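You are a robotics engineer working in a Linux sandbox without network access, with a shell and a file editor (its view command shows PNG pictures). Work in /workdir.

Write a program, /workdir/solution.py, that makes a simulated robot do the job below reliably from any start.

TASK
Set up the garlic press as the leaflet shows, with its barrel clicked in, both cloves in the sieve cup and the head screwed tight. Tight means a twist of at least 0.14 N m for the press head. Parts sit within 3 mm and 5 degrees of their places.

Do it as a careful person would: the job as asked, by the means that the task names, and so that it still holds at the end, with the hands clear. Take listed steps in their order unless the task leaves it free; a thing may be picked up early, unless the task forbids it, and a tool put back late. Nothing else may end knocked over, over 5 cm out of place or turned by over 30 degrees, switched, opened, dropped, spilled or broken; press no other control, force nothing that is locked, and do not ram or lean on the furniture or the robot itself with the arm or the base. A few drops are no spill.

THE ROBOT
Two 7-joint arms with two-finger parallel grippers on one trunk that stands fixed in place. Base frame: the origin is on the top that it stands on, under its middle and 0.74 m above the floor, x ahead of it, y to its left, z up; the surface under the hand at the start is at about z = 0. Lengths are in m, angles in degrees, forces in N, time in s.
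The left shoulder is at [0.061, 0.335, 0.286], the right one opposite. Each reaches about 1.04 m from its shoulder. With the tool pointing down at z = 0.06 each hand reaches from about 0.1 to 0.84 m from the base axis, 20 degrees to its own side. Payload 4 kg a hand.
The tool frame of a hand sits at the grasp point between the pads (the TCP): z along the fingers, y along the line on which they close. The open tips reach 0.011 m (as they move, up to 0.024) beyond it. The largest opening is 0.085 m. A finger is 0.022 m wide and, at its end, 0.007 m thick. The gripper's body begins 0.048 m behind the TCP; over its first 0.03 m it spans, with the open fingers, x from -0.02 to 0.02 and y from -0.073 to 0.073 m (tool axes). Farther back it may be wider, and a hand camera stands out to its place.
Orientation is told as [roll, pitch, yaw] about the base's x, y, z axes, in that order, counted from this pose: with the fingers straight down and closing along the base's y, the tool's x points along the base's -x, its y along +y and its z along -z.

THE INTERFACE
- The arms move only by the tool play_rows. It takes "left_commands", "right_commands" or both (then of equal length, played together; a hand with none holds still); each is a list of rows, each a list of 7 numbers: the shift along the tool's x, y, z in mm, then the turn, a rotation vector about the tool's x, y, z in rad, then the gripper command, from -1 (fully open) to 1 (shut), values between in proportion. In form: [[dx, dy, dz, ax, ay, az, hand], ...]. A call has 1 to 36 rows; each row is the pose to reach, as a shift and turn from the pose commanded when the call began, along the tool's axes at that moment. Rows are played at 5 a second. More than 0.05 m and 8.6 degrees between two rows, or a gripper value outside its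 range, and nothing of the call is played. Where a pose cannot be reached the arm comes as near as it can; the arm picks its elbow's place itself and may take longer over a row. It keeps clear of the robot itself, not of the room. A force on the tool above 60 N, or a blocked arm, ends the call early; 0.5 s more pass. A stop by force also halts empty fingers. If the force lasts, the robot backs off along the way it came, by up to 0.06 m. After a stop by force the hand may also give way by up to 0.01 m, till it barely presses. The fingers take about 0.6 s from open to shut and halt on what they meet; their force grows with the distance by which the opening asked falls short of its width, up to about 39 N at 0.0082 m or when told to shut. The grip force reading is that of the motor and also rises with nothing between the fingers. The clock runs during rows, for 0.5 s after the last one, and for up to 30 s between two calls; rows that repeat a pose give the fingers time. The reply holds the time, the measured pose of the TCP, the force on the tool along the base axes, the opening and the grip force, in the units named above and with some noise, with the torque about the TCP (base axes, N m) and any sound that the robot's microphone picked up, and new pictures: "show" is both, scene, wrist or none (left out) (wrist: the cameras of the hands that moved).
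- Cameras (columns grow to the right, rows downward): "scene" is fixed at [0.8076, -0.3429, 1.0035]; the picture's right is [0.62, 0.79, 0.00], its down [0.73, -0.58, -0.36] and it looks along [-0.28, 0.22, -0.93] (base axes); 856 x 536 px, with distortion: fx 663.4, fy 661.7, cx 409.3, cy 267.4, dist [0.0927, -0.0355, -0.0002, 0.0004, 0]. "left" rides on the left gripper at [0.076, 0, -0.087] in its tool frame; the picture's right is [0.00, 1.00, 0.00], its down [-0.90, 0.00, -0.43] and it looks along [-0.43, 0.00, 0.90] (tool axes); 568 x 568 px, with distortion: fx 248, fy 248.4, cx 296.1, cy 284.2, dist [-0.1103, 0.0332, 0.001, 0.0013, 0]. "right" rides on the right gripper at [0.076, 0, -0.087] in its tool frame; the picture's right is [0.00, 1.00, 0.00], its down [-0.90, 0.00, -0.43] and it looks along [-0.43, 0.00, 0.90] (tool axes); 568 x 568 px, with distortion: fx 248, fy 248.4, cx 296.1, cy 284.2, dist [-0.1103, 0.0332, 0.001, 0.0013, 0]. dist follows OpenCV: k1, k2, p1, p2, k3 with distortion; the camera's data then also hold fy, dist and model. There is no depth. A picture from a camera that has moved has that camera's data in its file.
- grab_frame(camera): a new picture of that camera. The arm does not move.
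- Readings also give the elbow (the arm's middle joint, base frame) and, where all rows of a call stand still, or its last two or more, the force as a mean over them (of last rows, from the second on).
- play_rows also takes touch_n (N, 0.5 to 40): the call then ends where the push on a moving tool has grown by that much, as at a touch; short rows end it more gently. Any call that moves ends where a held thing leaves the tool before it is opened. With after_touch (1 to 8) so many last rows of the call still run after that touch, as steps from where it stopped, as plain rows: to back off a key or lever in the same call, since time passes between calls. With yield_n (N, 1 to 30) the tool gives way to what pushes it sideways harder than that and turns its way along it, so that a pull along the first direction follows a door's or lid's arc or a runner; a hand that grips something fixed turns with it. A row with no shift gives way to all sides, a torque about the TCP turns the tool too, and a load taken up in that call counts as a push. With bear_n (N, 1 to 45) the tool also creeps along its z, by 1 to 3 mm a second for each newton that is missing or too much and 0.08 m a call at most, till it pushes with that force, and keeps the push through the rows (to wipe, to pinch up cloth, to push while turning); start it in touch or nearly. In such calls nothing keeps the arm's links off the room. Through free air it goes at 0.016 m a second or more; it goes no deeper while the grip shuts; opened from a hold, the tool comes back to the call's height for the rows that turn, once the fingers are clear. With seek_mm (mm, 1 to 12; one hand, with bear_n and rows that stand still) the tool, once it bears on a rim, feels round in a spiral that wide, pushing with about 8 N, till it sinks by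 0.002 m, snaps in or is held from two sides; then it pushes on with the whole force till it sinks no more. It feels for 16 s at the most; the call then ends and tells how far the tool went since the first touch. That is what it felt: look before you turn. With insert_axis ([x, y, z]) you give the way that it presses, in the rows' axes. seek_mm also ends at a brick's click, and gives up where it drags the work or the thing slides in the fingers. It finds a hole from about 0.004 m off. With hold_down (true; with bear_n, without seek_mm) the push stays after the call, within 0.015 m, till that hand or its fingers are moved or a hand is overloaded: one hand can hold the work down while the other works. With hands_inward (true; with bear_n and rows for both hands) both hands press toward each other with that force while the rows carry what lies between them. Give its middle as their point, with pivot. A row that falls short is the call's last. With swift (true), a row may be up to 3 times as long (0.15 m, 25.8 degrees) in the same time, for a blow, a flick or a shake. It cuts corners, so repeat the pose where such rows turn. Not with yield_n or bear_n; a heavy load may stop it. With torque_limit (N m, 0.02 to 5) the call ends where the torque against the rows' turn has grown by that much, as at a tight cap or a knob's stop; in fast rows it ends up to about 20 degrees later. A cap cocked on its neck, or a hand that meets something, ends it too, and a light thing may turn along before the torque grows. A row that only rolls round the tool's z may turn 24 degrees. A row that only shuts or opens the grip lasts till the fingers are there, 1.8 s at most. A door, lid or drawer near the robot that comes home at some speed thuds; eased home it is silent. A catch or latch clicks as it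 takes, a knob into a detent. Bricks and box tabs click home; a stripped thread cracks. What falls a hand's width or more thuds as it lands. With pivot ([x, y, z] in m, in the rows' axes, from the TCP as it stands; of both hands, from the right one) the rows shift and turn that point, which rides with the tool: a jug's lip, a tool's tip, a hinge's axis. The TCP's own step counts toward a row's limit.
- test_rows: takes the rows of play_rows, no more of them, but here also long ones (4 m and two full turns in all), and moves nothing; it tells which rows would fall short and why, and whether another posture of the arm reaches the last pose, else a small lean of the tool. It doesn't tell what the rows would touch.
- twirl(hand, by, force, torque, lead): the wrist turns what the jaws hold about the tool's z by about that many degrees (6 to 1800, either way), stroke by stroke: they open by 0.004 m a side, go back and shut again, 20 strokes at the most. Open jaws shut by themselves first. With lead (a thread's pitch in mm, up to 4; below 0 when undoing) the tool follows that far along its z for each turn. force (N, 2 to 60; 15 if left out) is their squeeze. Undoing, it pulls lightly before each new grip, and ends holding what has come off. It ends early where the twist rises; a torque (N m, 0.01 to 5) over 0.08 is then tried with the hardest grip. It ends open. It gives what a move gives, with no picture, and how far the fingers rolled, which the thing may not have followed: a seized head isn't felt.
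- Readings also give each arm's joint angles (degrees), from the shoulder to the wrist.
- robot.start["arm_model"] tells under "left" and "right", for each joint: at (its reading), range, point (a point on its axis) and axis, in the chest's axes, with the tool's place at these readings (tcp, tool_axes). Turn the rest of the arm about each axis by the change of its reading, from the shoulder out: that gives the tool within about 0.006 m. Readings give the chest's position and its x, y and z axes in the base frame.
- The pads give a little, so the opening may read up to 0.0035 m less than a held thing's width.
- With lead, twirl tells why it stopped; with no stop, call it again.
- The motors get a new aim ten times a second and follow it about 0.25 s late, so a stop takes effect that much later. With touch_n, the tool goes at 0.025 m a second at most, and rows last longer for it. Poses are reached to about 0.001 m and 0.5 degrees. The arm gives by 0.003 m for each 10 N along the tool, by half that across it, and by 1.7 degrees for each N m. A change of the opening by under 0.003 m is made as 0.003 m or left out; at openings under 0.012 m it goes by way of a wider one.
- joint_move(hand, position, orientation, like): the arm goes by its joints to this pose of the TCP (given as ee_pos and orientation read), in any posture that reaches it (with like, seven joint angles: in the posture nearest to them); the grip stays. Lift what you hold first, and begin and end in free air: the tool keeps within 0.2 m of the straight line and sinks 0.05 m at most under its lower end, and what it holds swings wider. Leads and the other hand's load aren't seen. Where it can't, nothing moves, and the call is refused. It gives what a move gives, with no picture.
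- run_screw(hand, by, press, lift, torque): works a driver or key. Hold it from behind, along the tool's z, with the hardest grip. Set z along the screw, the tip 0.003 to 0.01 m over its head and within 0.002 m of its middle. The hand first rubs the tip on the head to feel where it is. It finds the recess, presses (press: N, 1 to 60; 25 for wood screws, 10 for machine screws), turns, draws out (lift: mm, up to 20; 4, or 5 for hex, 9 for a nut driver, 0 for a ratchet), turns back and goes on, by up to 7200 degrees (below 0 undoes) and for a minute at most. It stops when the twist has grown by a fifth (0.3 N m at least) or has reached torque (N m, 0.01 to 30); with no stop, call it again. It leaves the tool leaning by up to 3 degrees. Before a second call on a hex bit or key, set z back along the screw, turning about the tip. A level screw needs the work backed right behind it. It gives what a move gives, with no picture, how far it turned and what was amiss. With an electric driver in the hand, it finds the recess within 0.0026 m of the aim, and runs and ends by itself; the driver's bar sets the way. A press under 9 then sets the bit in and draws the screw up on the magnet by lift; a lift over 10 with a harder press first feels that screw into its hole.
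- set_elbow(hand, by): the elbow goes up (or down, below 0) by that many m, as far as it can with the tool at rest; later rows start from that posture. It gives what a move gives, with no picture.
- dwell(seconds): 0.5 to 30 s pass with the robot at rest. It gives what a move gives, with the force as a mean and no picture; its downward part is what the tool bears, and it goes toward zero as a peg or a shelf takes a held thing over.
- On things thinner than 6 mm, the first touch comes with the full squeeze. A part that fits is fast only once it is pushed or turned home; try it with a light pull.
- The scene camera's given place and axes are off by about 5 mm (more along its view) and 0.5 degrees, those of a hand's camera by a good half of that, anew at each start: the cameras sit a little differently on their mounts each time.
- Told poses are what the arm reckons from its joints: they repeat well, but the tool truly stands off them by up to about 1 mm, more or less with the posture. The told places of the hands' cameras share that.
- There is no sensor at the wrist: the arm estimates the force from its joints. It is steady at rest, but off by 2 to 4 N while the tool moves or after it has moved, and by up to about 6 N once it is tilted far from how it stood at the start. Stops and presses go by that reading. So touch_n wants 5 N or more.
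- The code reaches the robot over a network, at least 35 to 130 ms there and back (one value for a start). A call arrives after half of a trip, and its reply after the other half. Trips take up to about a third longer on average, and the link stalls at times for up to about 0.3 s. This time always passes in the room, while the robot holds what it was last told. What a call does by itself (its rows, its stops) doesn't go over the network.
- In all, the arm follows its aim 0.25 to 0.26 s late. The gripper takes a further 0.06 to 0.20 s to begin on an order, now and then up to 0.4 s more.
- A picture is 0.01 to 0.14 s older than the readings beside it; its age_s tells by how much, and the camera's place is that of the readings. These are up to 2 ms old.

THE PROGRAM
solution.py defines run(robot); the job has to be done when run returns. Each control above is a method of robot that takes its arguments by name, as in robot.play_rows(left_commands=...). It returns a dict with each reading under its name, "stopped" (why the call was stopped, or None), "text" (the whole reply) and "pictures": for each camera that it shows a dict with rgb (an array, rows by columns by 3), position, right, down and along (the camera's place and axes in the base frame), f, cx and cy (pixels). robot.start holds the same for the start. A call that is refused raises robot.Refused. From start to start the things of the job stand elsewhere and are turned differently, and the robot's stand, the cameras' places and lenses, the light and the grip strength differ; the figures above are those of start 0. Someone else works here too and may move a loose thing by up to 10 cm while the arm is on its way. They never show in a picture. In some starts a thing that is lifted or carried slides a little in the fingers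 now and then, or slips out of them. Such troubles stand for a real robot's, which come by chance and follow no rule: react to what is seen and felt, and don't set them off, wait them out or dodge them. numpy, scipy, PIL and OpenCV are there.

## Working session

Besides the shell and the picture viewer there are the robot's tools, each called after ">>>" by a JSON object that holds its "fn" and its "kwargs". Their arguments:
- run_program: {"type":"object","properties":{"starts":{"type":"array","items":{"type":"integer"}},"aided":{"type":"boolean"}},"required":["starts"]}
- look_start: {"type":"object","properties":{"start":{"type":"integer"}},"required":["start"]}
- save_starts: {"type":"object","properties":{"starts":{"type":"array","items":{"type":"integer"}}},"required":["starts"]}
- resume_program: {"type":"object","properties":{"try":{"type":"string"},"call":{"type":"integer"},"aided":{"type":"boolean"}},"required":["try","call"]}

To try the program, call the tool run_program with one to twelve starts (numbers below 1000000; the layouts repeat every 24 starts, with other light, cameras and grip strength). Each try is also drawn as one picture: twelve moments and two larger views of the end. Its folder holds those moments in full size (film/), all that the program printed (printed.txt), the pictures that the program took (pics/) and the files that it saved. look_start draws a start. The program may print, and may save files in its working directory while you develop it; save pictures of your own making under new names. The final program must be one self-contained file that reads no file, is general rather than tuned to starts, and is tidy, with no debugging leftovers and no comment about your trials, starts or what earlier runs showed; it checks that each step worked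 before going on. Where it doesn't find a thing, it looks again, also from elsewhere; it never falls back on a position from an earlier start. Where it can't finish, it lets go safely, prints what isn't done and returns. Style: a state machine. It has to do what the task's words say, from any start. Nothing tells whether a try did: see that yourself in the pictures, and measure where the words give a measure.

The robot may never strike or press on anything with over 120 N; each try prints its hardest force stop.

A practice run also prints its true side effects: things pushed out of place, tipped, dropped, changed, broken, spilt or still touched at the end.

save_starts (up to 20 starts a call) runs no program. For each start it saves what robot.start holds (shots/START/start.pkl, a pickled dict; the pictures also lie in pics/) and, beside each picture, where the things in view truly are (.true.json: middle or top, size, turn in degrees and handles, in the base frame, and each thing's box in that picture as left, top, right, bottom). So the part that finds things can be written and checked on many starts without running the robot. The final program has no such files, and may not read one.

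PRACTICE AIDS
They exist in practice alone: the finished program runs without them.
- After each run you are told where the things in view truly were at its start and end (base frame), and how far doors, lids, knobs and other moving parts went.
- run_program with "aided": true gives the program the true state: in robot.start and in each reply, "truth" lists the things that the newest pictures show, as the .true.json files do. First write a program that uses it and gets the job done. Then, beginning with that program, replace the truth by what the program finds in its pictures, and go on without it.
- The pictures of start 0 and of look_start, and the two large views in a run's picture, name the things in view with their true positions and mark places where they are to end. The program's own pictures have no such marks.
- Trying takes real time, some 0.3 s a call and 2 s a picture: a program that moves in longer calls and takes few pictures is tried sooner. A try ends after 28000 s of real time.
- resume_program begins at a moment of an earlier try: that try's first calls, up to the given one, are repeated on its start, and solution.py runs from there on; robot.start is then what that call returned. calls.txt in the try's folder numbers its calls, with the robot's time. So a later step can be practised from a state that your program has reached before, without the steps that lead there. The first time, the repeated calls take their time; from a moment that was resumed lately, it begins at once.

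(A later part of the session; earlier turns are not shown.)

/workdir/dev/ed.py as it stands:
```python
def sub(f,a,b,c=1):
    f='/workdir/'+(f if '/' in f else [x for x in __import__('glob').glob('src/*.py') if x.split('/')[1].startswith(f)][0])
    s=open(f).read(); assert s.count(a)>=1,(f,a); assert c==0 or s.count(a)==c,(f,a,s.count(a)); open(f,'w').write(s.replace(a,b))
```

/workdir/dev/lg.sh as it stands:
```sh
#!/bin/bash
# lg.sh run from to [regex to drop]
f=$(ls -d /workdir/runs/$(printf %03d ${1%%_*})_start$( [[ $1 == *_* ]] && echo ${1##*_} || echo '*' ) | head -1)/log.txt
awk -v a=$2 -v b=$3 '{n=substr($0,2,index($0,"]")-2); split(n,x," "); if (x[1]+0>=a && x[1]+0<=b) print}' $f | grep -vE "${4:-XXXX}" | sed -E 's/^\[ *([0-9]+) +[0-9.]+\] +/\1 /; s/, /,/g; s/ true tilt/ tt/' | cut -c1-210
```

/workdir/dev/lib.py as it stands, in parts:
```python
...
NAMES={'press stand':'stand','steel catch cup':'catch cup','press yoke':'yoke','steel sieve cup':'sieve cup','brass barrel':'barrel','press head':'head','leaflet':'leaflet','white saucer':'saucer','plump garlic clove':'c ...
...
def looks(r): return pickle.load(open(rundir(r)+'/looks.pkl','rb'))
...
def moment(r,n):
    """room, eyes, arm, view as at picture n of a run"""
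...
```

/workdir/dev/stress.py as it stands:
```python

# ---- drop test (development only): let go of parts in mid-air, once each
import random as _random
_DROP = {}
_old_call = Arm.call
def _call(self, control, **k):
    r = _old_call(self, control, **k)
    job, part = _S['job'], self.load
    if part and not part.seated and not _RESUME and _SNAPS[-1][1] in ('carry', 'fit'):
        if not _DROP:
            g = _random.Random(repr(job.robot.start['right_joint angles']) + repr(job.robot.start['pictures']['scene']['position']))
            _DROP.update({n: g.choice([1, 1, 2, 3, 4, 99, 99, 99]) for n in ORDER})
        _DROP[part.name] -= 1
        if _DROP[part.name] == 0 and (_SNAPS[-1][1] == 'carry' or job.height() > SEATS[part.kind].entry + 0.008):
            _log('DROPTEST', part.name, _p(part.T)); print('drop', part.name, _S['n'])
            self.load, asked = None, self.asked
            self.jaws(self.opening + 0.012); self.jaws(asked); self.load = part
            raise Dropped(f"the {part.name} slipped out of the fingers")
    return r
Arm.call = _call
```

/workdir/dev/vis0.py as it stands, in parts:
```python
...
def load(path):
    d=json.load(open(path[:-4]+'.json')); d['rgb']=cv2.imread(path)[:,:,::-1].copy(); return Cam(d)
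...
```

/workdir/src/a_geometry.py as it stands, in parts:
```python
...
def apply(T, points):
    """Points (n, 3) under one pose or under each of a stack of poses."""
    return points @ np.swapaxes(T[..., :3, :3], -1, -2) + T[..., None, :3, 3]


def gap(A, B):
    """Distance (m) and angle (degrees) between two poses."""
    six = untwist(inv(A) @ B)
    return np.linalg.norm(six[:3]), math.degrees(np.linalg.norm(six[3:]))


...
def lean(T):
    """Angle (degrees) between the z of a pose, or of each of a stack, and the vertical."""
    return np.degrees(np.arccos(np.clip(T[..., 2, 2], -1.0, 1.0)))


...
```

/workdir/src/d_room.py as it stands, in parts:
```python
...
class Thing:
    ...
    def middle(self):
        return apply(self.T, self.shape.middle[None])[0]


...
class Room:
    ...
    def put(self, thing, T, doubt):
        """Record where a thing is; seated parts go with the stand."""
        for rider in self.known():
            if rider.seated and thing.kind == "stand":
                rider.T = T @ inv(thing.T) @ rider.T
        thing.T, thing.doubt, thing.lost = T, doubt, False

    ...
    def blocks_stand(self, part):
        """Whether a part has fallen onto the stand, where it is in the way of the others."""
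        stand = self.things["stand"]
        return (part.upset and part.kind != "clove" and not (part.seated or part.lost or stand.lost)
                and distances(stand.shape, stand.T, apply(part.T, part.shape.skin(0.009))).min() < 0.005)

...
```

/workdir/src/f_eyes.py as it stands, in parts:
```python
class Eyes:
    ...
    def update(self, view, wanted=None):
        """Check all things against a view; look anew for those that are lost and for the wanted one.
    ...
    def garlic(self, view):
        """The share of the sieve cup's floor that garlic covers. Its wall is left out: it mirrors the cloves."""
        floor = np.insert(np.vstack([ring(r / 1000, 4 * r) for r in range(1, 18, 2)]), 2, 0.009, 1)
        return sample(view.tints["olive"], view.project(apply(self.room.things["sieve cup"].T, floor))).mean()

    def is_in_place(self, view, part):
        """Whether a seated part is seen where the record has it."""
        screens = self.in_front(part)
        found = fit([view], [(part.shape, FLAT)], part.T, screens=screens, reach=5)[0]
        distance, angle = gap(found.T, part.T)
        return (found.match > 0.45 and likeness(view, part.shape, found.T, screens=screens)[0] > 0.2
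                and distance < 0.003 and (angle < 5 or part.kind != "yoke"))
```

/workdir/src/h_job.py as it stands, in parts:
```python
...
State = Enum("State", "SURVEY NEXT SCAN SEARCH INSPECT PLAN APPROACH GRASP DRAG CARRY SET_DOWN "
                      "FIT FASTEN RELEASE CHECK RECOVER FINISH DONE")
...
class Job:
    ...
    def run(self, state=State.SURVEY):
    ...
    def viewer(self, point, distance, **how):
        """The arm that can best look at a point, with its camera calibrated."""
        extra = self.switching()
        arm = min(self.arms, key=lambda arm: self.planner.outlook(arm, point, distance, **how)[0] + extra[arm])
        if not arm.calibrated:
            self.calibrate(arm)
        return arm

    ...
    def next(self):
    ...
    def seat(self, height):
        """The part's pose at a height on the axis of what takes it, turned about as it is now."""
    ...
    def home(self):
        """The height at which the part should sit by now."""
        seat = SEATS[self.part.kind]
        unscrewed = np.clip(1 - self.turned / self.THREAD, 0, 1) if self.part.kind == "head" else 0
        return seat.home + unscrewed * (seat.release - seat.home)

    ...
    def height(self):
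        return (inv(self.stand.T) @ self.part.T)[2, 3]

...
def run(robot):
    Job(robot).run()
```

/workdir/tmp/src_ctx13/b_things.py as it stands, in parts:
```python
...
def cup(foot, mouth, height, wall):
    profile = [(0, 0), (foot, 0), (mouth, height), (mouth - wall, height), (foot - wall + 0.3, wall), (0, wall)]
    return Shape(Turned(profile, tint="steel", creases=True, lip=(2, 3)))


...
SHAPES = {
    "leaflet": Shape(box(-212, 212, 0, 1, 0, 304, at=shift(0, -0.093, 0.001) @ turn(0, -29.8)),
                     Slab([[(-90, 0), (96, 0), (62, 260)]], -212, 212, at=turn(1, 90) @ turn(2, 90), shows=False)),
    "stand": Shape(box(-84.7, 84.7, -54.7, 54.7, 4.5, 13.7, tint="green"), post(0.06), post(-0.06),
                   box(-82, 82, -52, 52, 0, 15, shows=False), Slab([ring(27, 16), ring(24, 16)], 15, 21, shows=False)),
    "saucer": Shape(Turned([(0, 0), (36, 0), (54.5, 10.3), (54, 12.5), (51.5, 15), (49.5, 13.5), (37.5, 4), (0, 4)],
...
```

>>> {"fn": "run_program", "kwargs": {"starts": [16,23,3,9], "aided": true}}

```text
start 16: the program ran to its end; ended at 1030 s after 465 calls; force stops 0; side effects: none; picture: runs/071_start16/film.png
truly, at the start (base frame, m): press stand middle [0.509, -0.082, 0.044], turned 166.0 degrees; steel catch cup middle [0.374, 0.109, 0.016], turned -28.0 degrees; press yoke middle [0.718, -0.179, 0.005], turned -59.0 degrees; steel sieve cup middle [0.903, -0.106, 0.022], turned 81.0 degrees; plump garlic clove middle [0.244, -0.172, 0.011], turned 27.0 degrees; plump garlic clove middle [0.276, -0.15, 0.011], turned 43.0 degrees; brass barrel middle [0.584, -0.228, 0.029], turned 6.0 degrees; press head middle [0.87, -0.245, 0.027], turned 142.0 degrees; leaflet middle [0.668, 0.187, 0.133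], turned -15.0 degrees; white saucer middle [0.262, -0.16, 0.008], turned 35.0 degrees
truly, at the end (base frame, m): press stand middle [0.509, -0.082, 0.044], turned 166.0 degrees; steel catch cup middle [0.509, -0.082, 0.031], turned -38.0 degrees; press yoke middle [0.509, -0.082, 0.075], turned -14.0 degrees; steel sieve cup middle [0.509, -0.082, 0.083], turned -106.0 degrees; plump garlic clove middle [0.517, -0.085, 0.071], turned -38.0 degrees; plump garlic clove middle [0.502, -0.087, 0.074], turned 23.0 degrees; brass barrel middle [0.509, -0.082, 0.087], turned 44.0 degrees; press head middle [0.509, -0.082, 0.14], turned 167.0 degrees
drop yoke 55 0.025 0.006
67:check: the yoke doesn't sit where it should
78:plan: there is no way to take the catch cup
drop sieve cup 191 0.025 0.006
203:check: the sieve cup doesn't sit where it should
drop head 362 0.035 0
376:check: the head doesn't sit where it should
The garlic press is set up.
calls 465 robot 1030s cpu 337s wall 1207s

start 23: the program ran to its end; ended at 1170 s after 492 calls; force stops 0; side effects: none; picture: runs/071_start23/film.png
truly, at the start (base frame, m): press stand middle [0.457, -0.178, 0.044], turned -123.0 degrees; steel catch cup middle [0.649, -0.107, 0.016], turned -137.0 degrees; press yoke middle [0.679, 0.012, 0.005], turned -4.0 degrees; steel sieve cup middle [0.591, -0.265, 0.022], turned -100.0 degrees; plump garlic clove middle [0.233, -0.071, 0.011], turned 29.0 degrees; plump garlic clove middle [0.264, -0.049, 0.011], turned 45.0 degrees; brass barrel middle [0.442, 0.01, 0.029], turned -71.0 degrees; press head middle [0.894, -0.242, 0.027], turned -159.0 degrees; leaflet middle [0.606, 0.21, 0.133], turned 2.0 degrees; white saucer middle [0.25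, -0.06, 0.008], turned 36.0 degrees
truly, at the end (base frame, m): press stand middle [0.457, -0.178, 0.044], turned -123.0 degrees; steel catch cup middle [0.457, -0.178, 0.031], turned -116.0 degrees; press yoke middle [0.457, -0.178, 0.075], turned 58.0 degrees; steel sieve cup middle [0.456, -0.178, 0.083], turned -9.0 degrees; plump garlic clove middle [0.387, -0.222, 0.021], turned 90.0 degrees; plump garlic clove middle [0.456, -0.183, 0.07], turned -26.0 degrees; brass barrel middle [0.457, -0.178, 0.087], turned -62.0 degrees; press head middle [0.894, -0.242, 0.027], turned -159.0 degrees
drop catch cup 30 0.012 0
drop barrel 77 0.008 0.006
90:check: the barrel doesn't sit where it should
drop sieve cup 149 0.05 0
160:inspect: the sieve cup has moved
drop second clove 228 0.05 0.006
240:check: the second clove doesn't sit where it should
245:inspect: the second clove isn't where it was seen
284:grasp: there is no clove between the fingers
296:approach: the second clove isn't seen before the hand
306:approach: the second clove or a neighbour has moved
332:grasp: there is no clove between the fingers
360:grasp: there is no clove between the fingers
388:grasp: there is no clove between the fingers
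438:grasp: there is no clove between the fingers
445:inspect: the second clove isn't where it was seen
490:search: the second clove wasn't found
Not done: the second clove is not in place; the head is not in place; the head is not tight. Last trouble: the second clove wasn't found
calls 492 robot 1170s cpu 452s wall 1274s

start 3: the program ran to its end; ended at 1361 s after 556 calls; force stops 0; side effects: none; picture: runs/071_start3/film.png
truly, at the start (base frame, m): press stand middle [0.561, -0.182, 0.044], turned 172.0 degrees; steel catch cup middle [0.384, -0.188, 0.016], turned -116.0 degrees; press yoke middle [0.668, -0.037, 0.005], turned -21.0 degrees; steel sieve cup middle [0.847, -0.01, 0.022], turned -66.0 degrees; plump garlic clove middle [0.293, -0.041, 0.011], turned -12.0 degrees; plump garlic clove middle [0.331, -0.044, 0.011], turned 4.0 degrees; brass barrel middle [0.731, -0.271, 0.029], turned -75.0 degrees; press head middle [0.906, -0.284, 0.027], turned -57.0 degrees; leaflet middle [0.505, 0.168, 0.133], turned 3.0 degrees; white saucer middle [0.314, -0.043, 0.008], turned -4.0 degrees
truly, at the end (base frame, m): press stand middle [0.561, -0.182, 0.044], turned 172.0 degrees; steel catch cup middle [0.561, -0.182, 0.031], turned -151.0 degrees; press yoke middle [0.561, -0.182, 0.075], turned -8.0 degrees; steel sieve cup middle [0.561, -0.181, 0.083], turned -30.0 degrees; plump garlic clove middle [0.565, -0.172, 0.07], turned 67.0 degrees; plump garlic clove middle [0.559, -0.19, 0.07], turned -98.0 degrees; brass barrel middle [0.561, -0.182, 0.087], turned -70.0 degrees; press head middle [0.561, -0.182, 0.14], turned 173.0 degrees
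drop catch cup 32 0.018 0.015
drop yoke 55 0.05 0.006
67:check: the yoke doesn't sit where it should
drop barrel 118 0.012 0.006
131:check: the barrel doesn't sit where it should
drop first clove 221 0.018 0.015
233:check: the first clove doesn't sit where it should
375:carry: the head slipped out of the fingers
419:grasp: the head slipped out of the fingers
drop head 441 0.035 0.006
454:check: the head doesn't sit where it should
The garlic press is set up.
calls 556 robot 1360s cpu 778s wall 1875s

start 9: the program ran to its end; ended at 1416 s after 620 calls; force stops 0; side effects: none; picture: runs/071_start9/film.png
truly, at the start (base frame, m): press stand middle [0.226, 0.09, 0.044], turned -93.0 degrees; steel catch cup middle [0.103, 0.041, 0.016], turned 174.0 degrees; press yoke middle [0.364, -0.171, 0.005], turned -98.0 degrees; steel sieve cup middle [0.362, 0.17, 0.022], turned 178.0 degrees; plump garlic clove middle [0.196, 0.291, 0.011], turned -97.0 degrees; plump garlic clove middle [0.196, 0.253, 0.011], turned -81.0 degrees; brass barrel middle [0.142, -0.075, 0.029], turned 176.0 degrees; press head middle [0.245, -0.279, 0.027], turned 42.0 degrees; leaflet middle [0.556, 0.125, 0.133], turned -81.0 degrees; white saucer middle [0.196, 0.271, 0.008], turned -89.0 degrees
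truly, at the end (base frame, m): press stand middle [0.226, 0.09, 0.044], turned -93.0 degrees; press yoke middle [0.226, 0.09, 0.075], turned -94.0 degrees; brass barrel middle [0.226, 0.089, 0.087], turned 25.0 degrees; press head middle [0.226, 0.089, 0.14], turned -92.0 degrees
drop catch cup 29 0.018 0.015
41:check: the catch cup doesn't sit where it should
drop yoke 128 0.035 0.006
140:check: the yoke doesn't sit where it should
151:plan: there is no way to take the catch cup
drop barrel 227 0.018 0.006
240:check: the barrel doesn't sit where it should
drop sieve cup 324 0.025 0.006
336:check: the sieve cup doesn't sit where it should
drop head 472 0.012 0.015
485:check: the head doesn't sit where it should
501:approach: the head isn't seen before the hand
571:fasten: the barrel has popped out of its catch
The garlic press is set up.
calls 620 robot 1416s cpu 651s wall 1816s
```

```bash
cd /workdir; dev/lg.sh 71_23 240 335 'pic |joint|follow stand' | grep -E "second clove|plan|TROUBLE|STATE (GRASP|DRAG)|play_ . 3 |touch" | grep -vE "STATE (NEXT|PLAN|APPROACH|RECOVER)" | sed -E 's/Mz [-0-9.]+ //; s/q7 [-0-9.]+//' | cut -c1-175 | head -70
```

```text
240 TROUBLE check Trouble("the second clove doesn't sit where it should")
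241 play_ r 3  [524.0,-178.3,161.0] [-0.1,20.0,-0.3] F [0.5,-0.8,0.2] w 0.0851 0.1  
241 STATE SEARCH second clove
243 search second clove m0.85 s1.00 M3.3 (389.1,-218.4,22.2) lean0.0 yaw-119.7  ERR[-3.9 -3.4  1.2] tt164 yaw138.0
243 STATE INSPECT second clove
245 search second clove LOST
245 TROUBLE inspect Trouble("the second clove isn't where it was seen")
246 play_ r 3  [490.2,-275.8,134.6] [0.0,35.1,-30.0] F [0.5,-1.9,0.4] w 0.0851 0.1  
247 play_ r 3  [490.0,-275.7,134.4] [-0.1,35.1,-30.0] F [0.6,-2.0,0.5] w 0.0851 0.0  
247 STATE SEARCH second clove
249 search second clove m0.79 s1.00 M2.5 (389.7,-219.1,36.2) lean0.0 yaw-120.6  ERR[-3.3 -4.1 15.2] tt164 yaw138.0
249 STATE INSPECT second clove
251 search second clove m0.90 s1.00 M2.6 (389.3,-218.4,36.2) lean0.0 yaw-124.4  ERR[-3.7 -3.4 15.2] tt164 yaw138.0
251 plan left w14 a25 tilt25 c5.9+1.8 SEAT (453.2,-179.3,122.0) lean0.0 yaw-122.8
254 follow second clove True m0.64 s0.75 M1.2 (395.0,-207.7,36.2) lean0.0 yaw-125.4 d0.9   ERR[ 2.   7.3 15.2] tt164 yaw138.0
260 follow second clove False m0.03 s1.00 M-0.9 (388.6,-220.5,36.2) lean0.0 yaw-124.6 d0.9   ERR[-4.4 -5.5 15.2] tt164 yaw138.0
260 search second clove m0.71 s1.00 M2.2 (391.2,-216.0,21.6) lean17.0 yaw-123.5  ERR[-1.8 -1.   0.6] tt164 yaw138.0
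260 follow second clove True m0.78 s1.00 M2.3 (391.4,-216.1,21.6) lean17.0 yaw-129.2 d1.0   ERR[-1.6 -1.1  0.6] tt164 yaw138.0
260 follow second clove True m0.67 s1.00 M1.8 (391.6,-215.9,21.6) lean17.0 yaw-131.9 d1.1   ERR[-1.4 -0.9  0.6] tt164 yaw138.0
260 follow second clove True m0.65 s1.00 M1.6 (391.8,-215.8,21.6) lean17.0 yaw-130.7 d1.0   ERR[-1.2 -0.8  0.6] tt164 yaw138.0
260 STATE INSPECT second clove
262 search second clove m0.86 s1.00 M2.5 (389.0,-214.5,29.0) lean16.3 yaw-129.7  ERR[-4.   0.5  8. ] tt164 yaw138.0
262 plan left w14 a15 tilt31 c5.1+2.3 SEAT (456.1,-177.8,122.0) lean0.0 yaw-137.6
264 play_ l 3  [350.2,-247.3,126.4] [-6.3,30.5,-152.3] F [4.4,-0.5,1.7] w 0.0236 0.1  
266 follow second clove True m0.90 s1.00 M2.5 (390.9,-216.8,29.0) lean16.3 yaw-129.3 d0.9   ERR[-2.1 -1.8  8. ] tt164 yaw138.0
268 follow second clove True m0.78 s1.00 M2.6 (392.2,-215.5,29.0) lean16.3 yaw-129.0 d0.7   ERR[-0.8 -0.5  8. ] tt164 yaw138.0
270 follow second clove True m0.81 s1.00 M2.8 (391.9,-216.2,29.0) lean16.3 yaw-127.0 d0.7   ERR[-1.1 -1.2  8. ] tt164 yaw138.0
270 STATE GRASP second clove
272 play_ l 3 {'touch_n': 9} [388.1,-220.1,49.2] [-6.2,30.0,-149.3] F [1.0,-1.5,3.2] w 0.0236 0.0  
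273 play_ l 3  [388.1,-220.2,49.2] [-6.2,30.0,-149.3] F [1.0,-1.5,3.2] w 0.0198 0.1  
274 play_ l 3  [388.1,-220.1,49.2] [-6.2,30.0,-149.3] F [1.0,-1.5,3.2] w 0.0156 0.1  
275 play_ l 3  [388.1,-220.1,49.2] [-6.2,30.0,-149.3] F [1.0,-1.5,3.2] w 0.0186 0.2  
276 play_ l 3  [388.1,-220.1,49.2] [-6.2,30.0,-149.3] F [1.0,-1.5,3.2] w 0.0148 0.2  
277 play_ l 3  [388.1,-220.1,49.2] [-6.2,30.0,-149.3] F [1.0,-1.5,3.2] w 0.0175 0.0  
278 play_ l 3  [388.1,-220.1,49.1] [-6.2,30.0,-149.3] F [1.0,-1.4,3.2] w 0.0137 0.0  
279 play_ l 3  [388.1,-220.1,49.1] [-6.2,30.0,-149.3] F [1.0,-1.5,3.2] w 0.0167 0.1  
280 play_ l 3  [388.1,-220.1,49.1] [-6.2,30.0,-149.3] F [1.1,-1.5,3.2] w 0.0129 0.1  
281 play_ l 3  [388.1,-220.1,49.1] [-6.2,30.0,-149.3] F [1.0,-1.4,3.3] w 0.0156 0.0  
282 play_ l 3  [388.1,-220.1,49.0] [-6.2,30.0,-149.3] F [1.0,-1.5,3.2] w 0.0118 0.1  
283 play_ l 3  [388.1,-220.1,49.0] [-6.2,30.0,-149.3] F [1.0,-1.5,3.2] w 0.0148 0.1  
284 play_ l 3  [388.1,-220.1,49.0] [-6.2,30.0,-149.3] F [1.0,-1.4,3.1] w 0.0106 0.0  
284 TROUBLE grasp Trouble('there is no clove between the fingers')
285 play_ l 3  [376.8,-230.4,74.9] [-6.2,30.0,-149.3] F [2.4,-0.5,1.5] w 0.0106 0.0  
286 play_ l 3  [365.5,-241.2,101.1] [-6.2,30.0,-149.3] F [1.5,-0.4,2.4] w 0.0106 0.0  
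287 play_ l 3  [353.5,-251.2,127.1] [-6.2,30.0,-149.3] F [4.0,-0.8,0.2] w 0.0106 0.1  
288 play_ l 3  [353.5,-251.2,126.7] [-6.2,30.0,-149.3] F [4.0,-0.7,0.1] w 0.0851 0.1  
288 STATE INSPECT second clove
290 search second clove m0.78 s1.00 M2.1 (391.4,-216.2,21.6) lean17.0 yaw-124.4  ERR[-1.6 -1.2  0.6] tt164 yaw138.0
290 plan left w23 a17 tilt0 c4.7+1.0 STAGE (395.3,-116.2,21.6) lean17.0 yaw-124.4
292 play_ l 3  [385.1,-214.5,131.6] [0.0,-0.1,179.9] F [2.3,-2.1,3.4] w 0.0369 0.1  
294 follow second clove True m0.88 s0.52 M1.3 (391.6,-214.2,21.6) lean17.0 yaw-129.5 d0.9   ERR[-1.4  0.8  0.6] tt164 yaw138.0
296 follow second clove None m0.00 s0.00 M0.0 (391.6,-214.2,21.6) lean17.0 yaw-129.5 d0.9   ERR[-1.4  0.8  0.6] tt164 yaw138.0
296 TROUBLE approach Trouble("the second clove isn't seen before the hand")
297 play_ l 3  [386.1,-212.8,111.4] [-0.1,0.1,175.3] F [1.2,0.9,0.0] w 0.0369 0.1  
298 play_ l 3  [385.9,-212.4,141.7] [-0.1,0.1,175.3] F [-0.2,-1.1,-1.7] w 0.0369 0.0  
299 play_ l 3  [386.0,-212.5,171.6] [0.0,0.1,175.3] F [1.5,-1.3,0.2] w 0.0369 0.0  
300 play_ l 3  [385.9,-212.5,171.3] [-0.1,0.1,175.3] F [1.6,-1.3,0.2] w 0.0847 0.0  
300 STATE INSPECT second clove
302 search second clove m0.88 s1.00 M2.8 (392.1,-216.4,28.6) lean17.0 yaw-129.2  ERR[-0.9 -1.4  7.6] tt164 yaw138.0
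302 plan left w18 a15 tilt25 c3.1+1.0 STAGE (395.7,-116.5,28.6) lean17.0 yaw-129.2
304 play_ l 3  [348.3,-226.1,128.2] [0.1,-25.2,14.8] F [3.5,-0.8,2.1] w 0.0323 0.0  
306 follow second clove False m0.36 s1.00 M0.4 (388.2,-215.5,28.6) lean17.0 yaw-124.2 d0.9   ERR[-4.8 -0.5  7.6] tt164 yaw138.0
306 search second clove m0.72 s1.00 M2.1 (393.9,-213.8,22.2) lean0.0 yaw-123.7  ERR[0.9 1.2 1.2] tt164 yaw138.0
306 TROUBLE approach Trouble('the second clove or a neighbour has moved')
307 play_ l 3  [348.4,-225.9,129.1] [-0.3,-24.8,15.5] F [2.7,-0.1,2.0] w 0.0851 0.1  
307 STATE INSPECT second clove
309 search second clove m0.83 s1.00 M2.1 (391.7,-214.0,29.2) lean0.0 yaw-126.7  ERR[-1.3  1.   8.2] tt164 yaw138.0
309 plan left w14 a25 tilt25 c5.5+1.9 SEAT (455.6,-177.7,122.0) lean0.0 yaw-122.3
312 play_ l 3  [344.2,-214.9,131.4] [-20.9,-14.2,58.5] F [3.5,0.5,1.6] w 0.0236 0.0  
314 follow second clove True m0.71 s1.00 M2.1 (388.0,-217.1,29.2) lean0.0 yaw-123.7 d1.1   ERR[-5.  -2.1  8.2] tt164 yaw138.0
```

```bash
cd /workdir && cat > tmp/e.py <<'E'
from ed import sub
sub('f','''        may rest in any way, also askew on something."""''','''        may rest in any way, also askew on something; but a clove is too small for a view to tell its height."""''')
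sub('f','''        if askew and thing.T is not None:
''','''        if askew and thing.T is not None and thing.kind != "clove":
''')
E
dev/py tmp/e.py; cat > tmp/q2.py <<'E'
from lib import *
for n in (243,245,249,251,262,290,302,309):
    room,eyes,arm,v=moment('71_23',n); t=room.things['second clove']; t.upset=True
    eyes.update(v,t)
    tr=[x['centre'] for x in v.truth if 'clove' in x['name']]
    print(n,'LOST' if t.lost else np.round(t.T[:3,3]*1000,1),tr)
E
dev/py tmp/q2.py; for r in 71_16 71_9; do dev/lg.sh $r 55 200 | grep -E "plan |TROUBLE|STATE (SCAN|SEARCH|CHECK)|search (catch|yoke)" | cut -c1-150 | head -24; echo; done
```

```text
243 [ 389.1 -218.4   22.2] [[0.393, -0.215, 0.021], [0.456, -0.183, 0.07]]
245 LOST [[0.393, -0.215, 0.021], [0.456, -0.183, 0.07]]
249 [ 388.8 -217.    21.6] [[0.393, -0.215, 0.021], [0.456, -0.183, 0.07]]
251 [ 388.8 -216.    22.2] [[0.393, -0.215, 0.021], [0.456, -0.183, 0.07]]
262 [ 392.3 -215.2   22.2] [[0.393, -0.215, 0.021], [0.456, -0.183, 0.07]]
290 [ 391.4 -216.2   21.6] [[0.393, -0.215, 0.021], [0.456, -0.183, 0.07]]
302 [ 391.6 -216.2   21.6] [[0.393, -0.215, 0.021], [0.456, -0.183, 0.07]]
309 [ 391.6 -216.4   21.6] [[0.393, -0.215, 0.021], [0.456, -0.183, 0.07]]
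60 STATE CHECK yoke
67 TROUBLE check Trouble("the yoke doesn't sit where it should")
68 STATE SCAN catch cup
76 search catch cup m0.78 s0.99 M6.3 (509.9,-83.7,21.6) lean1.6 yaw-104.2  ERR[ 0.6 -2.   6.6] tt0 yaw-27.0
76 search yoke LOST
78 TROUBLE plan Trouble('there is no way to take the catch cup')
79 STATE SCAN catch cup
87 search catch cup m0.83 s0.93 M6.1 (501.7,-78.5,15.2) lean15.0 yaw-5.5  ERR[-3.5  2.  -0.3] tt0 yaw-27.0
87 search yoke m0.60 s0.97 M2.5 (506.3,-13.9,16.4) lean15.1 yaw16.0  ERR[-0.7  0.1 -0.6] tt15 yaw17.0
87 plan right w53 a15 tilt30 c2.0+1.4 SEAT (508.1,-81.6,15.0) lean0.0 yaw-14.0
105 STATE CHECK catch cup
111 search yoke m0.75 s0.96 M3.6 (506.1,-13.8,16.4) lean15.1 yaw16.0  ERR[-0.9  0.2 -0.6] tt15 yaw17.0
111 plan right w32 a15 tilt15 c4.1+0.7 SEAT (508.1,-81.7,75.0) lean0.0 yaw-13.8
131 STATE CHECK yoke
136 plan right w47 a0 tilt0 c0.3+0.9 SEAT (508.1,-82.4,58.0) lean0.0 yaw46.0
157 STATE CHECK barrel
172 STATE CHECK barrel
177 plan right w40 a30 tilt30 c1.3+1.7 SEAT (507.7,-82.2,88.0) lean0.0 yaw46.1
196 STATE CHECK sieve cup

71 search catch cup m0.69 s1.00 M3.2 (359.1,26.3,22.1) lean81.1 yaw90.8  ERR[-0.1  1.2 -0.4] tt82 yaw-171.0
71 plan right w53 a60 tilt21 c1.9+3.6 STAGE (260.0,-100.0,0.0) lean0.0 yaw165.0
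91 search catch cup m0.87 s1.00 M7.3 (260.8,-101.1,0.0) lean0.0 yaw-0.0  ERR[-0.2 -0.1  0. ] tt0 yaw-56.0
91 plan right w53 a0 tilt0 c1.2+1.0 SEAT (225.4,89.2,15.0) lean0.0 yaw-18.0
110 STATE CHECK catch cup
115 search yoke m0.92 s1.00 M5.3 (364.0,-171.2,5.0) lean0.0 yaw82.4  ERR[-0.  -0.2  0. ] tt0 yaw-98.0
115 plan right w72 a0 tilt0 c1.2+1.0 SEAT (225.9,90.2,75.0) lean0.0 yaw87.0
133 STATE CHECK yoke
140 TROUBLE check Trouble("the yoke doesn't sit where it should")
141 STATE SCAN catch cup
149 search catch cup m0.98 s1.00 M8.3 (196.7,103.0,19.6) lean12.9 yaw104.2  ERR[-0.7  0.1  0.2] tt13 yaw-75.0
149 search yoke LOST
151 TROUBLE plan Trouble('there is no way to take the catch cup')
152 STATE SCAN catch cup
160 search catch cup m0.82 s1.00 M6.7 (196.4,103.1,18.9) lean13.2 yaw155.7  ERR[-1.   0.3 -0.5] tt13 yaw-75.0
160 search yoke m0.76 s1.00 M4.0 (287.0,85.2,17.2) lean18.5 yaw63.5  ERR[-0.   1.2 -0.8] tt19 yaw-117.0
160 plan right w53 a0 tilt13 c0.9+1.4 SEAT (225.9,90.2,15.0) lean0.0 yaw117.1
179 STATE CHECK catch cup
184 search yoke m0.78 s1.00 M4.2 (289.7,84.7,17.2) lean18.5 yaw65.1  ERR[-0.3  0.7  0.2] tt18 yaw-116.0
184 plan right w32 a0 tilt19 c3.9+1.5 SEAT (226.4,89.9,75.0) lean0.0 yaw87.1
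```

```bash
cd /workdir && cat > dev/t_scan2.py <<'E'
# SCAN's result against the INSPECT that follows, from the snapshots of aided runs
from lib import *
import io
class U(pickle.Unpickler):
    def find_class(s,m,n):
        try: return super().find_class(m,n)
        except Exception: return lambda *a: None
for d in sorted(glob.glob('/workdir/runs/0[67]1_start*')+glob.glob('/workdir/runs/060*')):
    S=pickle.load(open(d+'/snaps.pkl','rb')); L=looks(d)
    for i,(n,state,blob) in enumerate(S):
        if state!='scan' or i+2>=len(S): continue
        out=[]
        for m,st,b in S[i+1:i+3]:
            x=U(io.BytesIO(b)).load(); name=U(io.BytesIO(blob)).load()['job']['part'][1]; t=x['things'][name]
            k=max(j for j in L if j<=m); tr=[y for y in L[k]['truth'] if NAMES.get(y['name'])==name]
            if t['lost'] or not tr: out.append(f"{st}: lost={t['lost']} truth={tr[0]['centre'] if tr else None}"); break
            c=apply(t['T'],SHAPES[name].middle[None])[0]
            out.append(f"{st}: err {np.round(1000*(c-tr[0]['centre']),1)} lean {lean(t['T']):.0f}/{tr[0]['tilt']}")
        print(d.split('/')[-1],n,name,' | '.join(out))
E
dev/py dev/t_scan2.py
```

```text
060_start144 98 barrel inspect: lost=False truth=None
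061_start1 120 barrel search: lost=True truth=[0.025, -0.085, 0.028]
061_start16 258 head search: lost=True truth=[0.574, -0.185, 0.017]
061_start16 268 head inspect: err [-73.8 108.2  44.1] lean 157/112 | recover: err [-0.7 -0.4 -2.2] lean 112/112
061_start16 277 head inspect: err [-0.7 -0.4 -2.2] lean 112/112 | plan: err [-2.6  2.5 -6.1] lean 112/112
061_start23 90 barrel inspect: err [-1.4 -0.8 -0.1] lean 1/0 | plan: err [-0.6 -1.5  0. ] lean 0/0
061_start23 149 sieve cup search: lost=True truth=[0.403, -0.049, 0.02]
061_start7 99 catch cup inspect: err [ 0.1 -0.6 -0.7] lean 82/82 | plan: err [ 0.1 -0.7 -0.7] lean 82/82
061_start7 118 catch cup inspect: err [ 0.1 -0.8 -1. ] lean 82/82 | plan: err [ 0.4 -0.9 -1. ] lean 82/82
061_start7 242 barrel inspect: err [-1.  -0.3 -0.6] lean 4/4 | plan: err [-1.3 -0.4 -0.6] lean 4/4
061_start7 313 sieve cup inspect: err [-0.2 -0.1 -0.4] lean 30/29 | plan: err [ 0.2  0.1 -0.4] lean 30/29
071_start16 68 catch cup inspect: err [ 0.   0.9 -0.4] lean 2/0 | plan: err [ 0.6 -2.   6.6] lean 2/0
071_start16 79 catch cup inspect: err [-3.3  2.2 -0.3] lean 15/0 | plan: err [-3.5  2.  -0.3] lean 15/0
071_start16 204 sieve cup search: lost=True truth=None
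071_start16 377 head inspect: err [-1.1 -1.  -3.8] lean 112/112 | plan: err [ 0.9  0.8 -3.8] lean 112/112
071_start23 91 barrel inspect: err [-1.8 -0.8  0. ] lean 1/0 | plan: err [-0.7 -0.8  0. ] lean 1/0
071_start23 152 sieve cup inspect: err [207.  -15.   72.1] lean 160/90 | recover: err [-2.5 -1.9  0. ] lean 90/90
071_start3 68 catch cup inspect: err [-0.   1.   0.1] lean 1/0 | check: err [0.2 0.8 0.1] lean 1/0
071_start3 132 barrel inspect: err [-0.4 -0.1  0.7] lean 5/5 | plan: err [-0.9  0.3  0.7] lean 5/5
071_start3 378 head inspect: err [-0.1  3.3  0.3] lean 116/112 | plan: err [-0.2 -0.3 -1.6] lean 113/112
071_start3 455 head search: lost=True truth=[0.682, -0.024, 0.017]
071_start9 42 catch cup inspect: lost=False truth=None
071_start9 141 catch cup inspect: err [-0.8  0.   0.2] lean 13/13 | plan: err [-0.7  0.1  0.2] lean 13/13
071_start9 152 catch cup inspect: err [-0.6 -0.1 -0.5] lean 13/13 | plan: err [-1.   0.3 -0.5] lean 13/13
071_start9 241 barrel inspect: err [-0.9  0.1 -1.1] lean 99/100 | plan: err [-1.1  0.7 -1.1] lean 99/100
071_start9 337 sieve cup search: lost=True truth=[0.072, -0.004, 0.022]
071_start9 486 head search: lost=True truth=[0.081, 0.017, 0.017]
```

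```bash
cd /workdir; cat > tmp/e.py <<'E'
from ed import sub
sub('h','''        cup = self.things["catch cup"]
        if part.kind == "yoke" and np.linalg.norm((part.T - self.stand.T)[:2, 3]) < 0.16:
            cup.seated, cup.upset = False, True
''','''        if part.kind == "yoke" and np.linalg.norm((part.T - self.stand.T)[:2, 3]) < 0.16:
            self.things["catch cup"].upset = True
''')
sub('h','''        if part.kind == "barrel":
            return part.seated and (self.clicked or self.things["head"].seated)
        return part.seated and (part.kind != "head" or self.clicked and self.tight)
''','''        fast = {"barrel": self.clicked or self.things["head"].seated, "head": self.clicked and self.tight}
        return part.seated and not part.upset and fast.get(part.kind, True)
''')
sub('h','''    def next(self):
        left =''','''    def next(self):
        """Choose the part to go on with: one whose seat is in doubt, else one that is or may be in the way,
        else the next in the leaflet's order."""
        left =''')
sub('h','''        strays = [part for part in left if part not in due and (part.crowds in due or self.room.blocks_stand(part))]
        self.part = min(strays or due, key=lambda part: (part.lost, self.effort[part]))
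        self.aside = bool(strays)
''','''        doubted = [part for part in left if part.seated and part.upset]
        strays = [part for part in left if part not in due
                  and (part.crowds in due or part.upset and part.lost or self.room.blocks_stand(part))]
        self.part = min(doubted or strays or due, key=lambda part: (part.lost, self.effort[part]))
        self.aside = self.part in strays
''')
sub('h','''        if self.part.seated:
            return State.PLAN
''','''        if self.part.seated:
            return State.CHECK if doubted else State.PLAN
''')
sub('h','''        arm, part = self.arm, self.part
        enough = self.garlic + (0.11 if part.upset and self.garlic else 0.06)
        self.room.put(part, self.seat(self.home()), 0.0)
''','''        arm, part = self.arm or self.viewer(self.stand.middle(), 0.2), self.part
        enough = self.garlic + (0.11 if part.upset and self.garlic else 0.06)
        self.room.put(part, self.seat(self.home()), 0.0)
''')
sub('h','''            if part.kind != "clove" and self.eyes.is_in_place(view, part):
                return State.NEXT
            if part.kind == "clove" and self.eyes.garlic(view) > enough:
                self.garlic = self.eyes.garlic(view)
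                return State.NEXT
''','''            garlic = self.eyes.garlic(view) if part.kind == "clove" else self.garlic
            if garlic > enough or part.kind != "clove" and self.eyes.is_in_place(view, part):
                part.upset, self.garlic = False, garlic
                return State.NEXT
''')
E
dev/py tmp/e.py; grep -n "upset" src/h_job.py | cut -c1-150; python dev/build.py resume 71_23 240 recover; sed -n '/^class Sim/,/^def /p' dev/t_mc.py | head -60
```

```text
50:            self.arm.load, part.upset = None, True
61:        part.seated, part.lost, part.upset = False, True, True
63:            self.things["catch cup"].upset = True
68:        return part.seated and not part.upset and fast.get(part.kind, True)
173:        doubted = [part for part in left if part.seated and part.upset]
175:                  and (part.crowds in due or part.upset and part.lost or self.room.blocks_stand(part))]
199:            if thing.lost and thing is self.part and not thing.upset:
200:                thing.upset = True
202:                thing.upset = not thing.lost
217:        if part.upset and gap(part.T, self.seat(self.home()))[0] < 0.004 and part.kind != "head":
270:        part.upset = False
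281:        for opening in np.arange(self.pick.grip.width - 0.0007 + 0.002 * self.part.upset, 0.0105, -0.001):
292:            part.upset, end = True, raised(end, 0.002)
305:        part.upset = not self.eyes.in_hand(view, arm)
346:        enough = self.garlic + (0.11 if part.upset and self.garlic else 0.06)
354:                part.upset, self.garlic = False, garlic
resume 071_start23 240 recover
2411 lines
class Sim(Job):
    def use(s,arm):
        if s.arm and s.arm is not arm: set_q(s.arm,Room.PARKED)
        s.arm=arm
    def calibrate(s,arm): arm.calibrated=True
    def inspect(s):
        if not any(a.calibrated for a in s.arms): s.arms[s.rng.integers(2)].calibrated=True
        s.part.doubt=0.001; return State.PLAN
    def look_at(s,*a,**k): return None
    def recover(s): s.out.append('!'+s.part.name[:4]); return State.NEXT
    def finish(s): return State.DONE
    def report(s): pass
    def approach(s):
        p,pick,place=s.part,s.pick,s.place
        s.room.route(s.arm,pick.hover); set_q(s.arm,pick.hover)
        if not pick.grip.width:
            step=place.target[:3,3]-p.T[:3,3]; sw=wrap(heading(step)-heading(p.T[:3,0]),60)
            s.room.put(p,shift(*step-s.rng.uniform(0.014,0.02)*unit(step))@p.T@turn(2,sw if abs(sw)<s.rng.uniform(18,24) else 0),0.001); s.out.append('drag'); return State.NEXT
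        if place.hover is None:
            s.room.put(p,place.target,0.001); s.out.append(f'rough:{pick.arm.side[0]}{180-lean(p.T@inv(pick.hold)):.0f}w{1000*pick.grip.width:.0f}c{pick.grip.cost:.1f}'); return State.NEXT
        set_q(s.arm,place.hover)
        if place.seats:
            p.seated=True; s.clicked|=p.kind=='barrel'; s.tight=p.kind=='head'; s.turned=720*s.tight
            s.room.put(p,place.target@shift(z=SEATS[p.kind].home-SEATS[p.kind].release),0.0)
        else:
            s.out.append(('aside:' if s.aside else 'stage:')+p.name[:4]); s.room.put(p,settled(p.shape,place.target),0.003); p.crowds=None
        return State.NEXT
def sim(n,k):
```

>>> {"fn": "resume_program", "kwargs": {"try": "071_start23", "call": 240, "aided": true}}

```text
start 23: the program ran to its end; ended at 2301 s after 362 calls; force stops 0; side effects: none; picture: runs/072_start23/film.png
truly, at the start (base frame, m): press stand middle [0.457, -0.178, 0.044], turned -123.0 degrees; steel catch cup middle [0.649, -0.107, 0.016], turned -137.0 degrees; press yoke middle [0.679, 0.012, 0.005], turned -4.0 degrees; steel sieve cup middle [0.591, -0.265, 0.022], turned -100.0 degrees; plump garlic clove middle [0.233, -0.071, 0.011], turned 29.0 degrees; plump garlic clove middle [0.264, -0.049, 0.011], turned 45.0 degrees; brass barrel middle [0.442, 0.01, 0.029], turned -71.0 degrees; press head middle [0.894, -0.242, 0.027], turned -159.0 degrees; leaflet middle [0.606, 0.21, 0.133], turned 2.0 degrees; white saucer middle [0.25, -0.06, 0.008], turned 36.0 degrees
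truly, at the end (base frame, m): press stand middle [0.457, -0.178, 0.044], turned -123.0 degrees; steel catch cup middle [0.457, -0.178, 0.031], turned -116.0 degrees; press yoke middle [0.456, -0.178, 0.075], turned 57.0 degrees; steel sieve cup middle [0.456, -0.178, 0.083], turned -10.0 degrees; plump garlic clove middle [0.393, -0.215, 0.021], turned 138.0 degrees; plump garlic clove middle [0.456, -0.183, 0.07], turned -26.0 degrees; brass barrel middle [0.456, -0.178, 0.087], turned -62.0 degrees; press head middle [0.894, -0.242, 0.027], turned -159.0 degrees
249:check: the catch cup doesn't sit where it should
267:inspect: the catch cup isn't where it was seen
279:inspect: the catch cup isn't where it was seen
295:inspect: the catch cup isn't where it was seen
306:inspect: the catch cup isn't where it was seen
327:inspect: the catch cup isn't where it was seen
342:inspect: the catch cup isn't where it was seen
371:inspect: the catch cup isn't where it was seen
392:inspect: the catch cup isn't where it was seen
401:inspect: the catch cup isn't where it was seen
415:inspect: the catch cup isn't where it was seen
436:inspect: the catch cup isn't where it was seen
458:inspect: the catch cup isn't where it was seen
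498:inspect: the catch cup isn't where it was seen
501:search: no free way for the right arm
525:inspect: the catch cup isn't where it was seen
561:inspect: the catch cup isn't where it was seen
599:search: the catch cup wasn't found
Not done: the catch cup is not in place; the second clove is not in place; the head is not in place; the head is not tight. Last trouble: the catch cup wasn't found
calls 602 robot 2301s cpu 1187s wall 2128s
```

```bash
cd /workdir; cat > tmp/e.py <<'E'
from ed import sub
sub('h','''        if part.upset and gap(part.T, self.seat(self.home()))[0] < 0.004 and part.kind != "head":
''','''        if part.upset and not self.aside and part.kind != "head" and gap(part.T, self.seat(self.home()))[0] < 0.004:
''')
E
dev/py tmp/e.py; sed -i "s/p.seated=True; s.clicked/p.seated=True; p.upset=False; s.clicked/" dev/t_mc.py; cat > dev/x24.py <<'E'

def experiment(job):
    for t in job.things.values():
        if t.seated: t.upset = False
    job.run(State.RECOVER)
E
python dev/build.py resume 71_23 240 recover dev/x24.py
```

```text
resume 071_start23 240 recover
2416 lines
```

>>> {"fn": "resume_program", "kwargs": {"try": "071_start23", "call": 240, "aided": true}}

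```text
start 23: the program ran to its end; ended at 848 s after 173 calls; force stops 0; side effects: none; picture: runs/073_start23/film.png
truly, at the start (base frame, m): press stand middle [0.457, -0.178, 0.044], turned -123.0 degrees; steel catch cup middle [0.649, -0.107, 0.016], turned -137.0 degrees; press yoke middle [0.679, 0.012, 0.005], turned -4.0 degrees; steel sieve cup middle [0.591, -0.265, 0.022], turned -100.0 degrees; plump garlic clove middle [0.233, -0.071, 0.011], turned 29.0 degrees; plump garlic clove middle [0.264, -0.049, 0.011], turned 45.0 degrees; brass barrel middle [0.442, 0.01, 0.029], turned -71.0 degrees; press head middle [0.894, -0.242, 0.027], turned -159.0 degrees; leaflet middle [0.606, 0.21, 0.133], turned 2.0 degrees; white saucer middle [0.25, -0.06, 0.008], turned 36.0 degrees
truly, at the end (base frame, m): press stand middle [0.457, -0.178, 0.044], turned -123.0 degrees; steel catch cup middle [0.457, -0.178, 0.031], turned -116.0 degrees; press yoke middle [0.457, -0.178, 0.075], turned 57.0 degrees; steel sieve cup middle [0.457, -0.178, 0.083], turned -12.0 degrees; plump garlic clove middle [0.452, -0.187, 0.074], turned 83.0 degrees; brass barrel middle [0.457, -0.178, 0.087], turned -65.0 degrees; press head middle [0.457, -0.178, 0.14], turned 57.0 degrees
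245:inspect: the second clove isn't where it was seen
The garlic press is set up.
calls 413 robot 848s cpu 115s wall 482s
```

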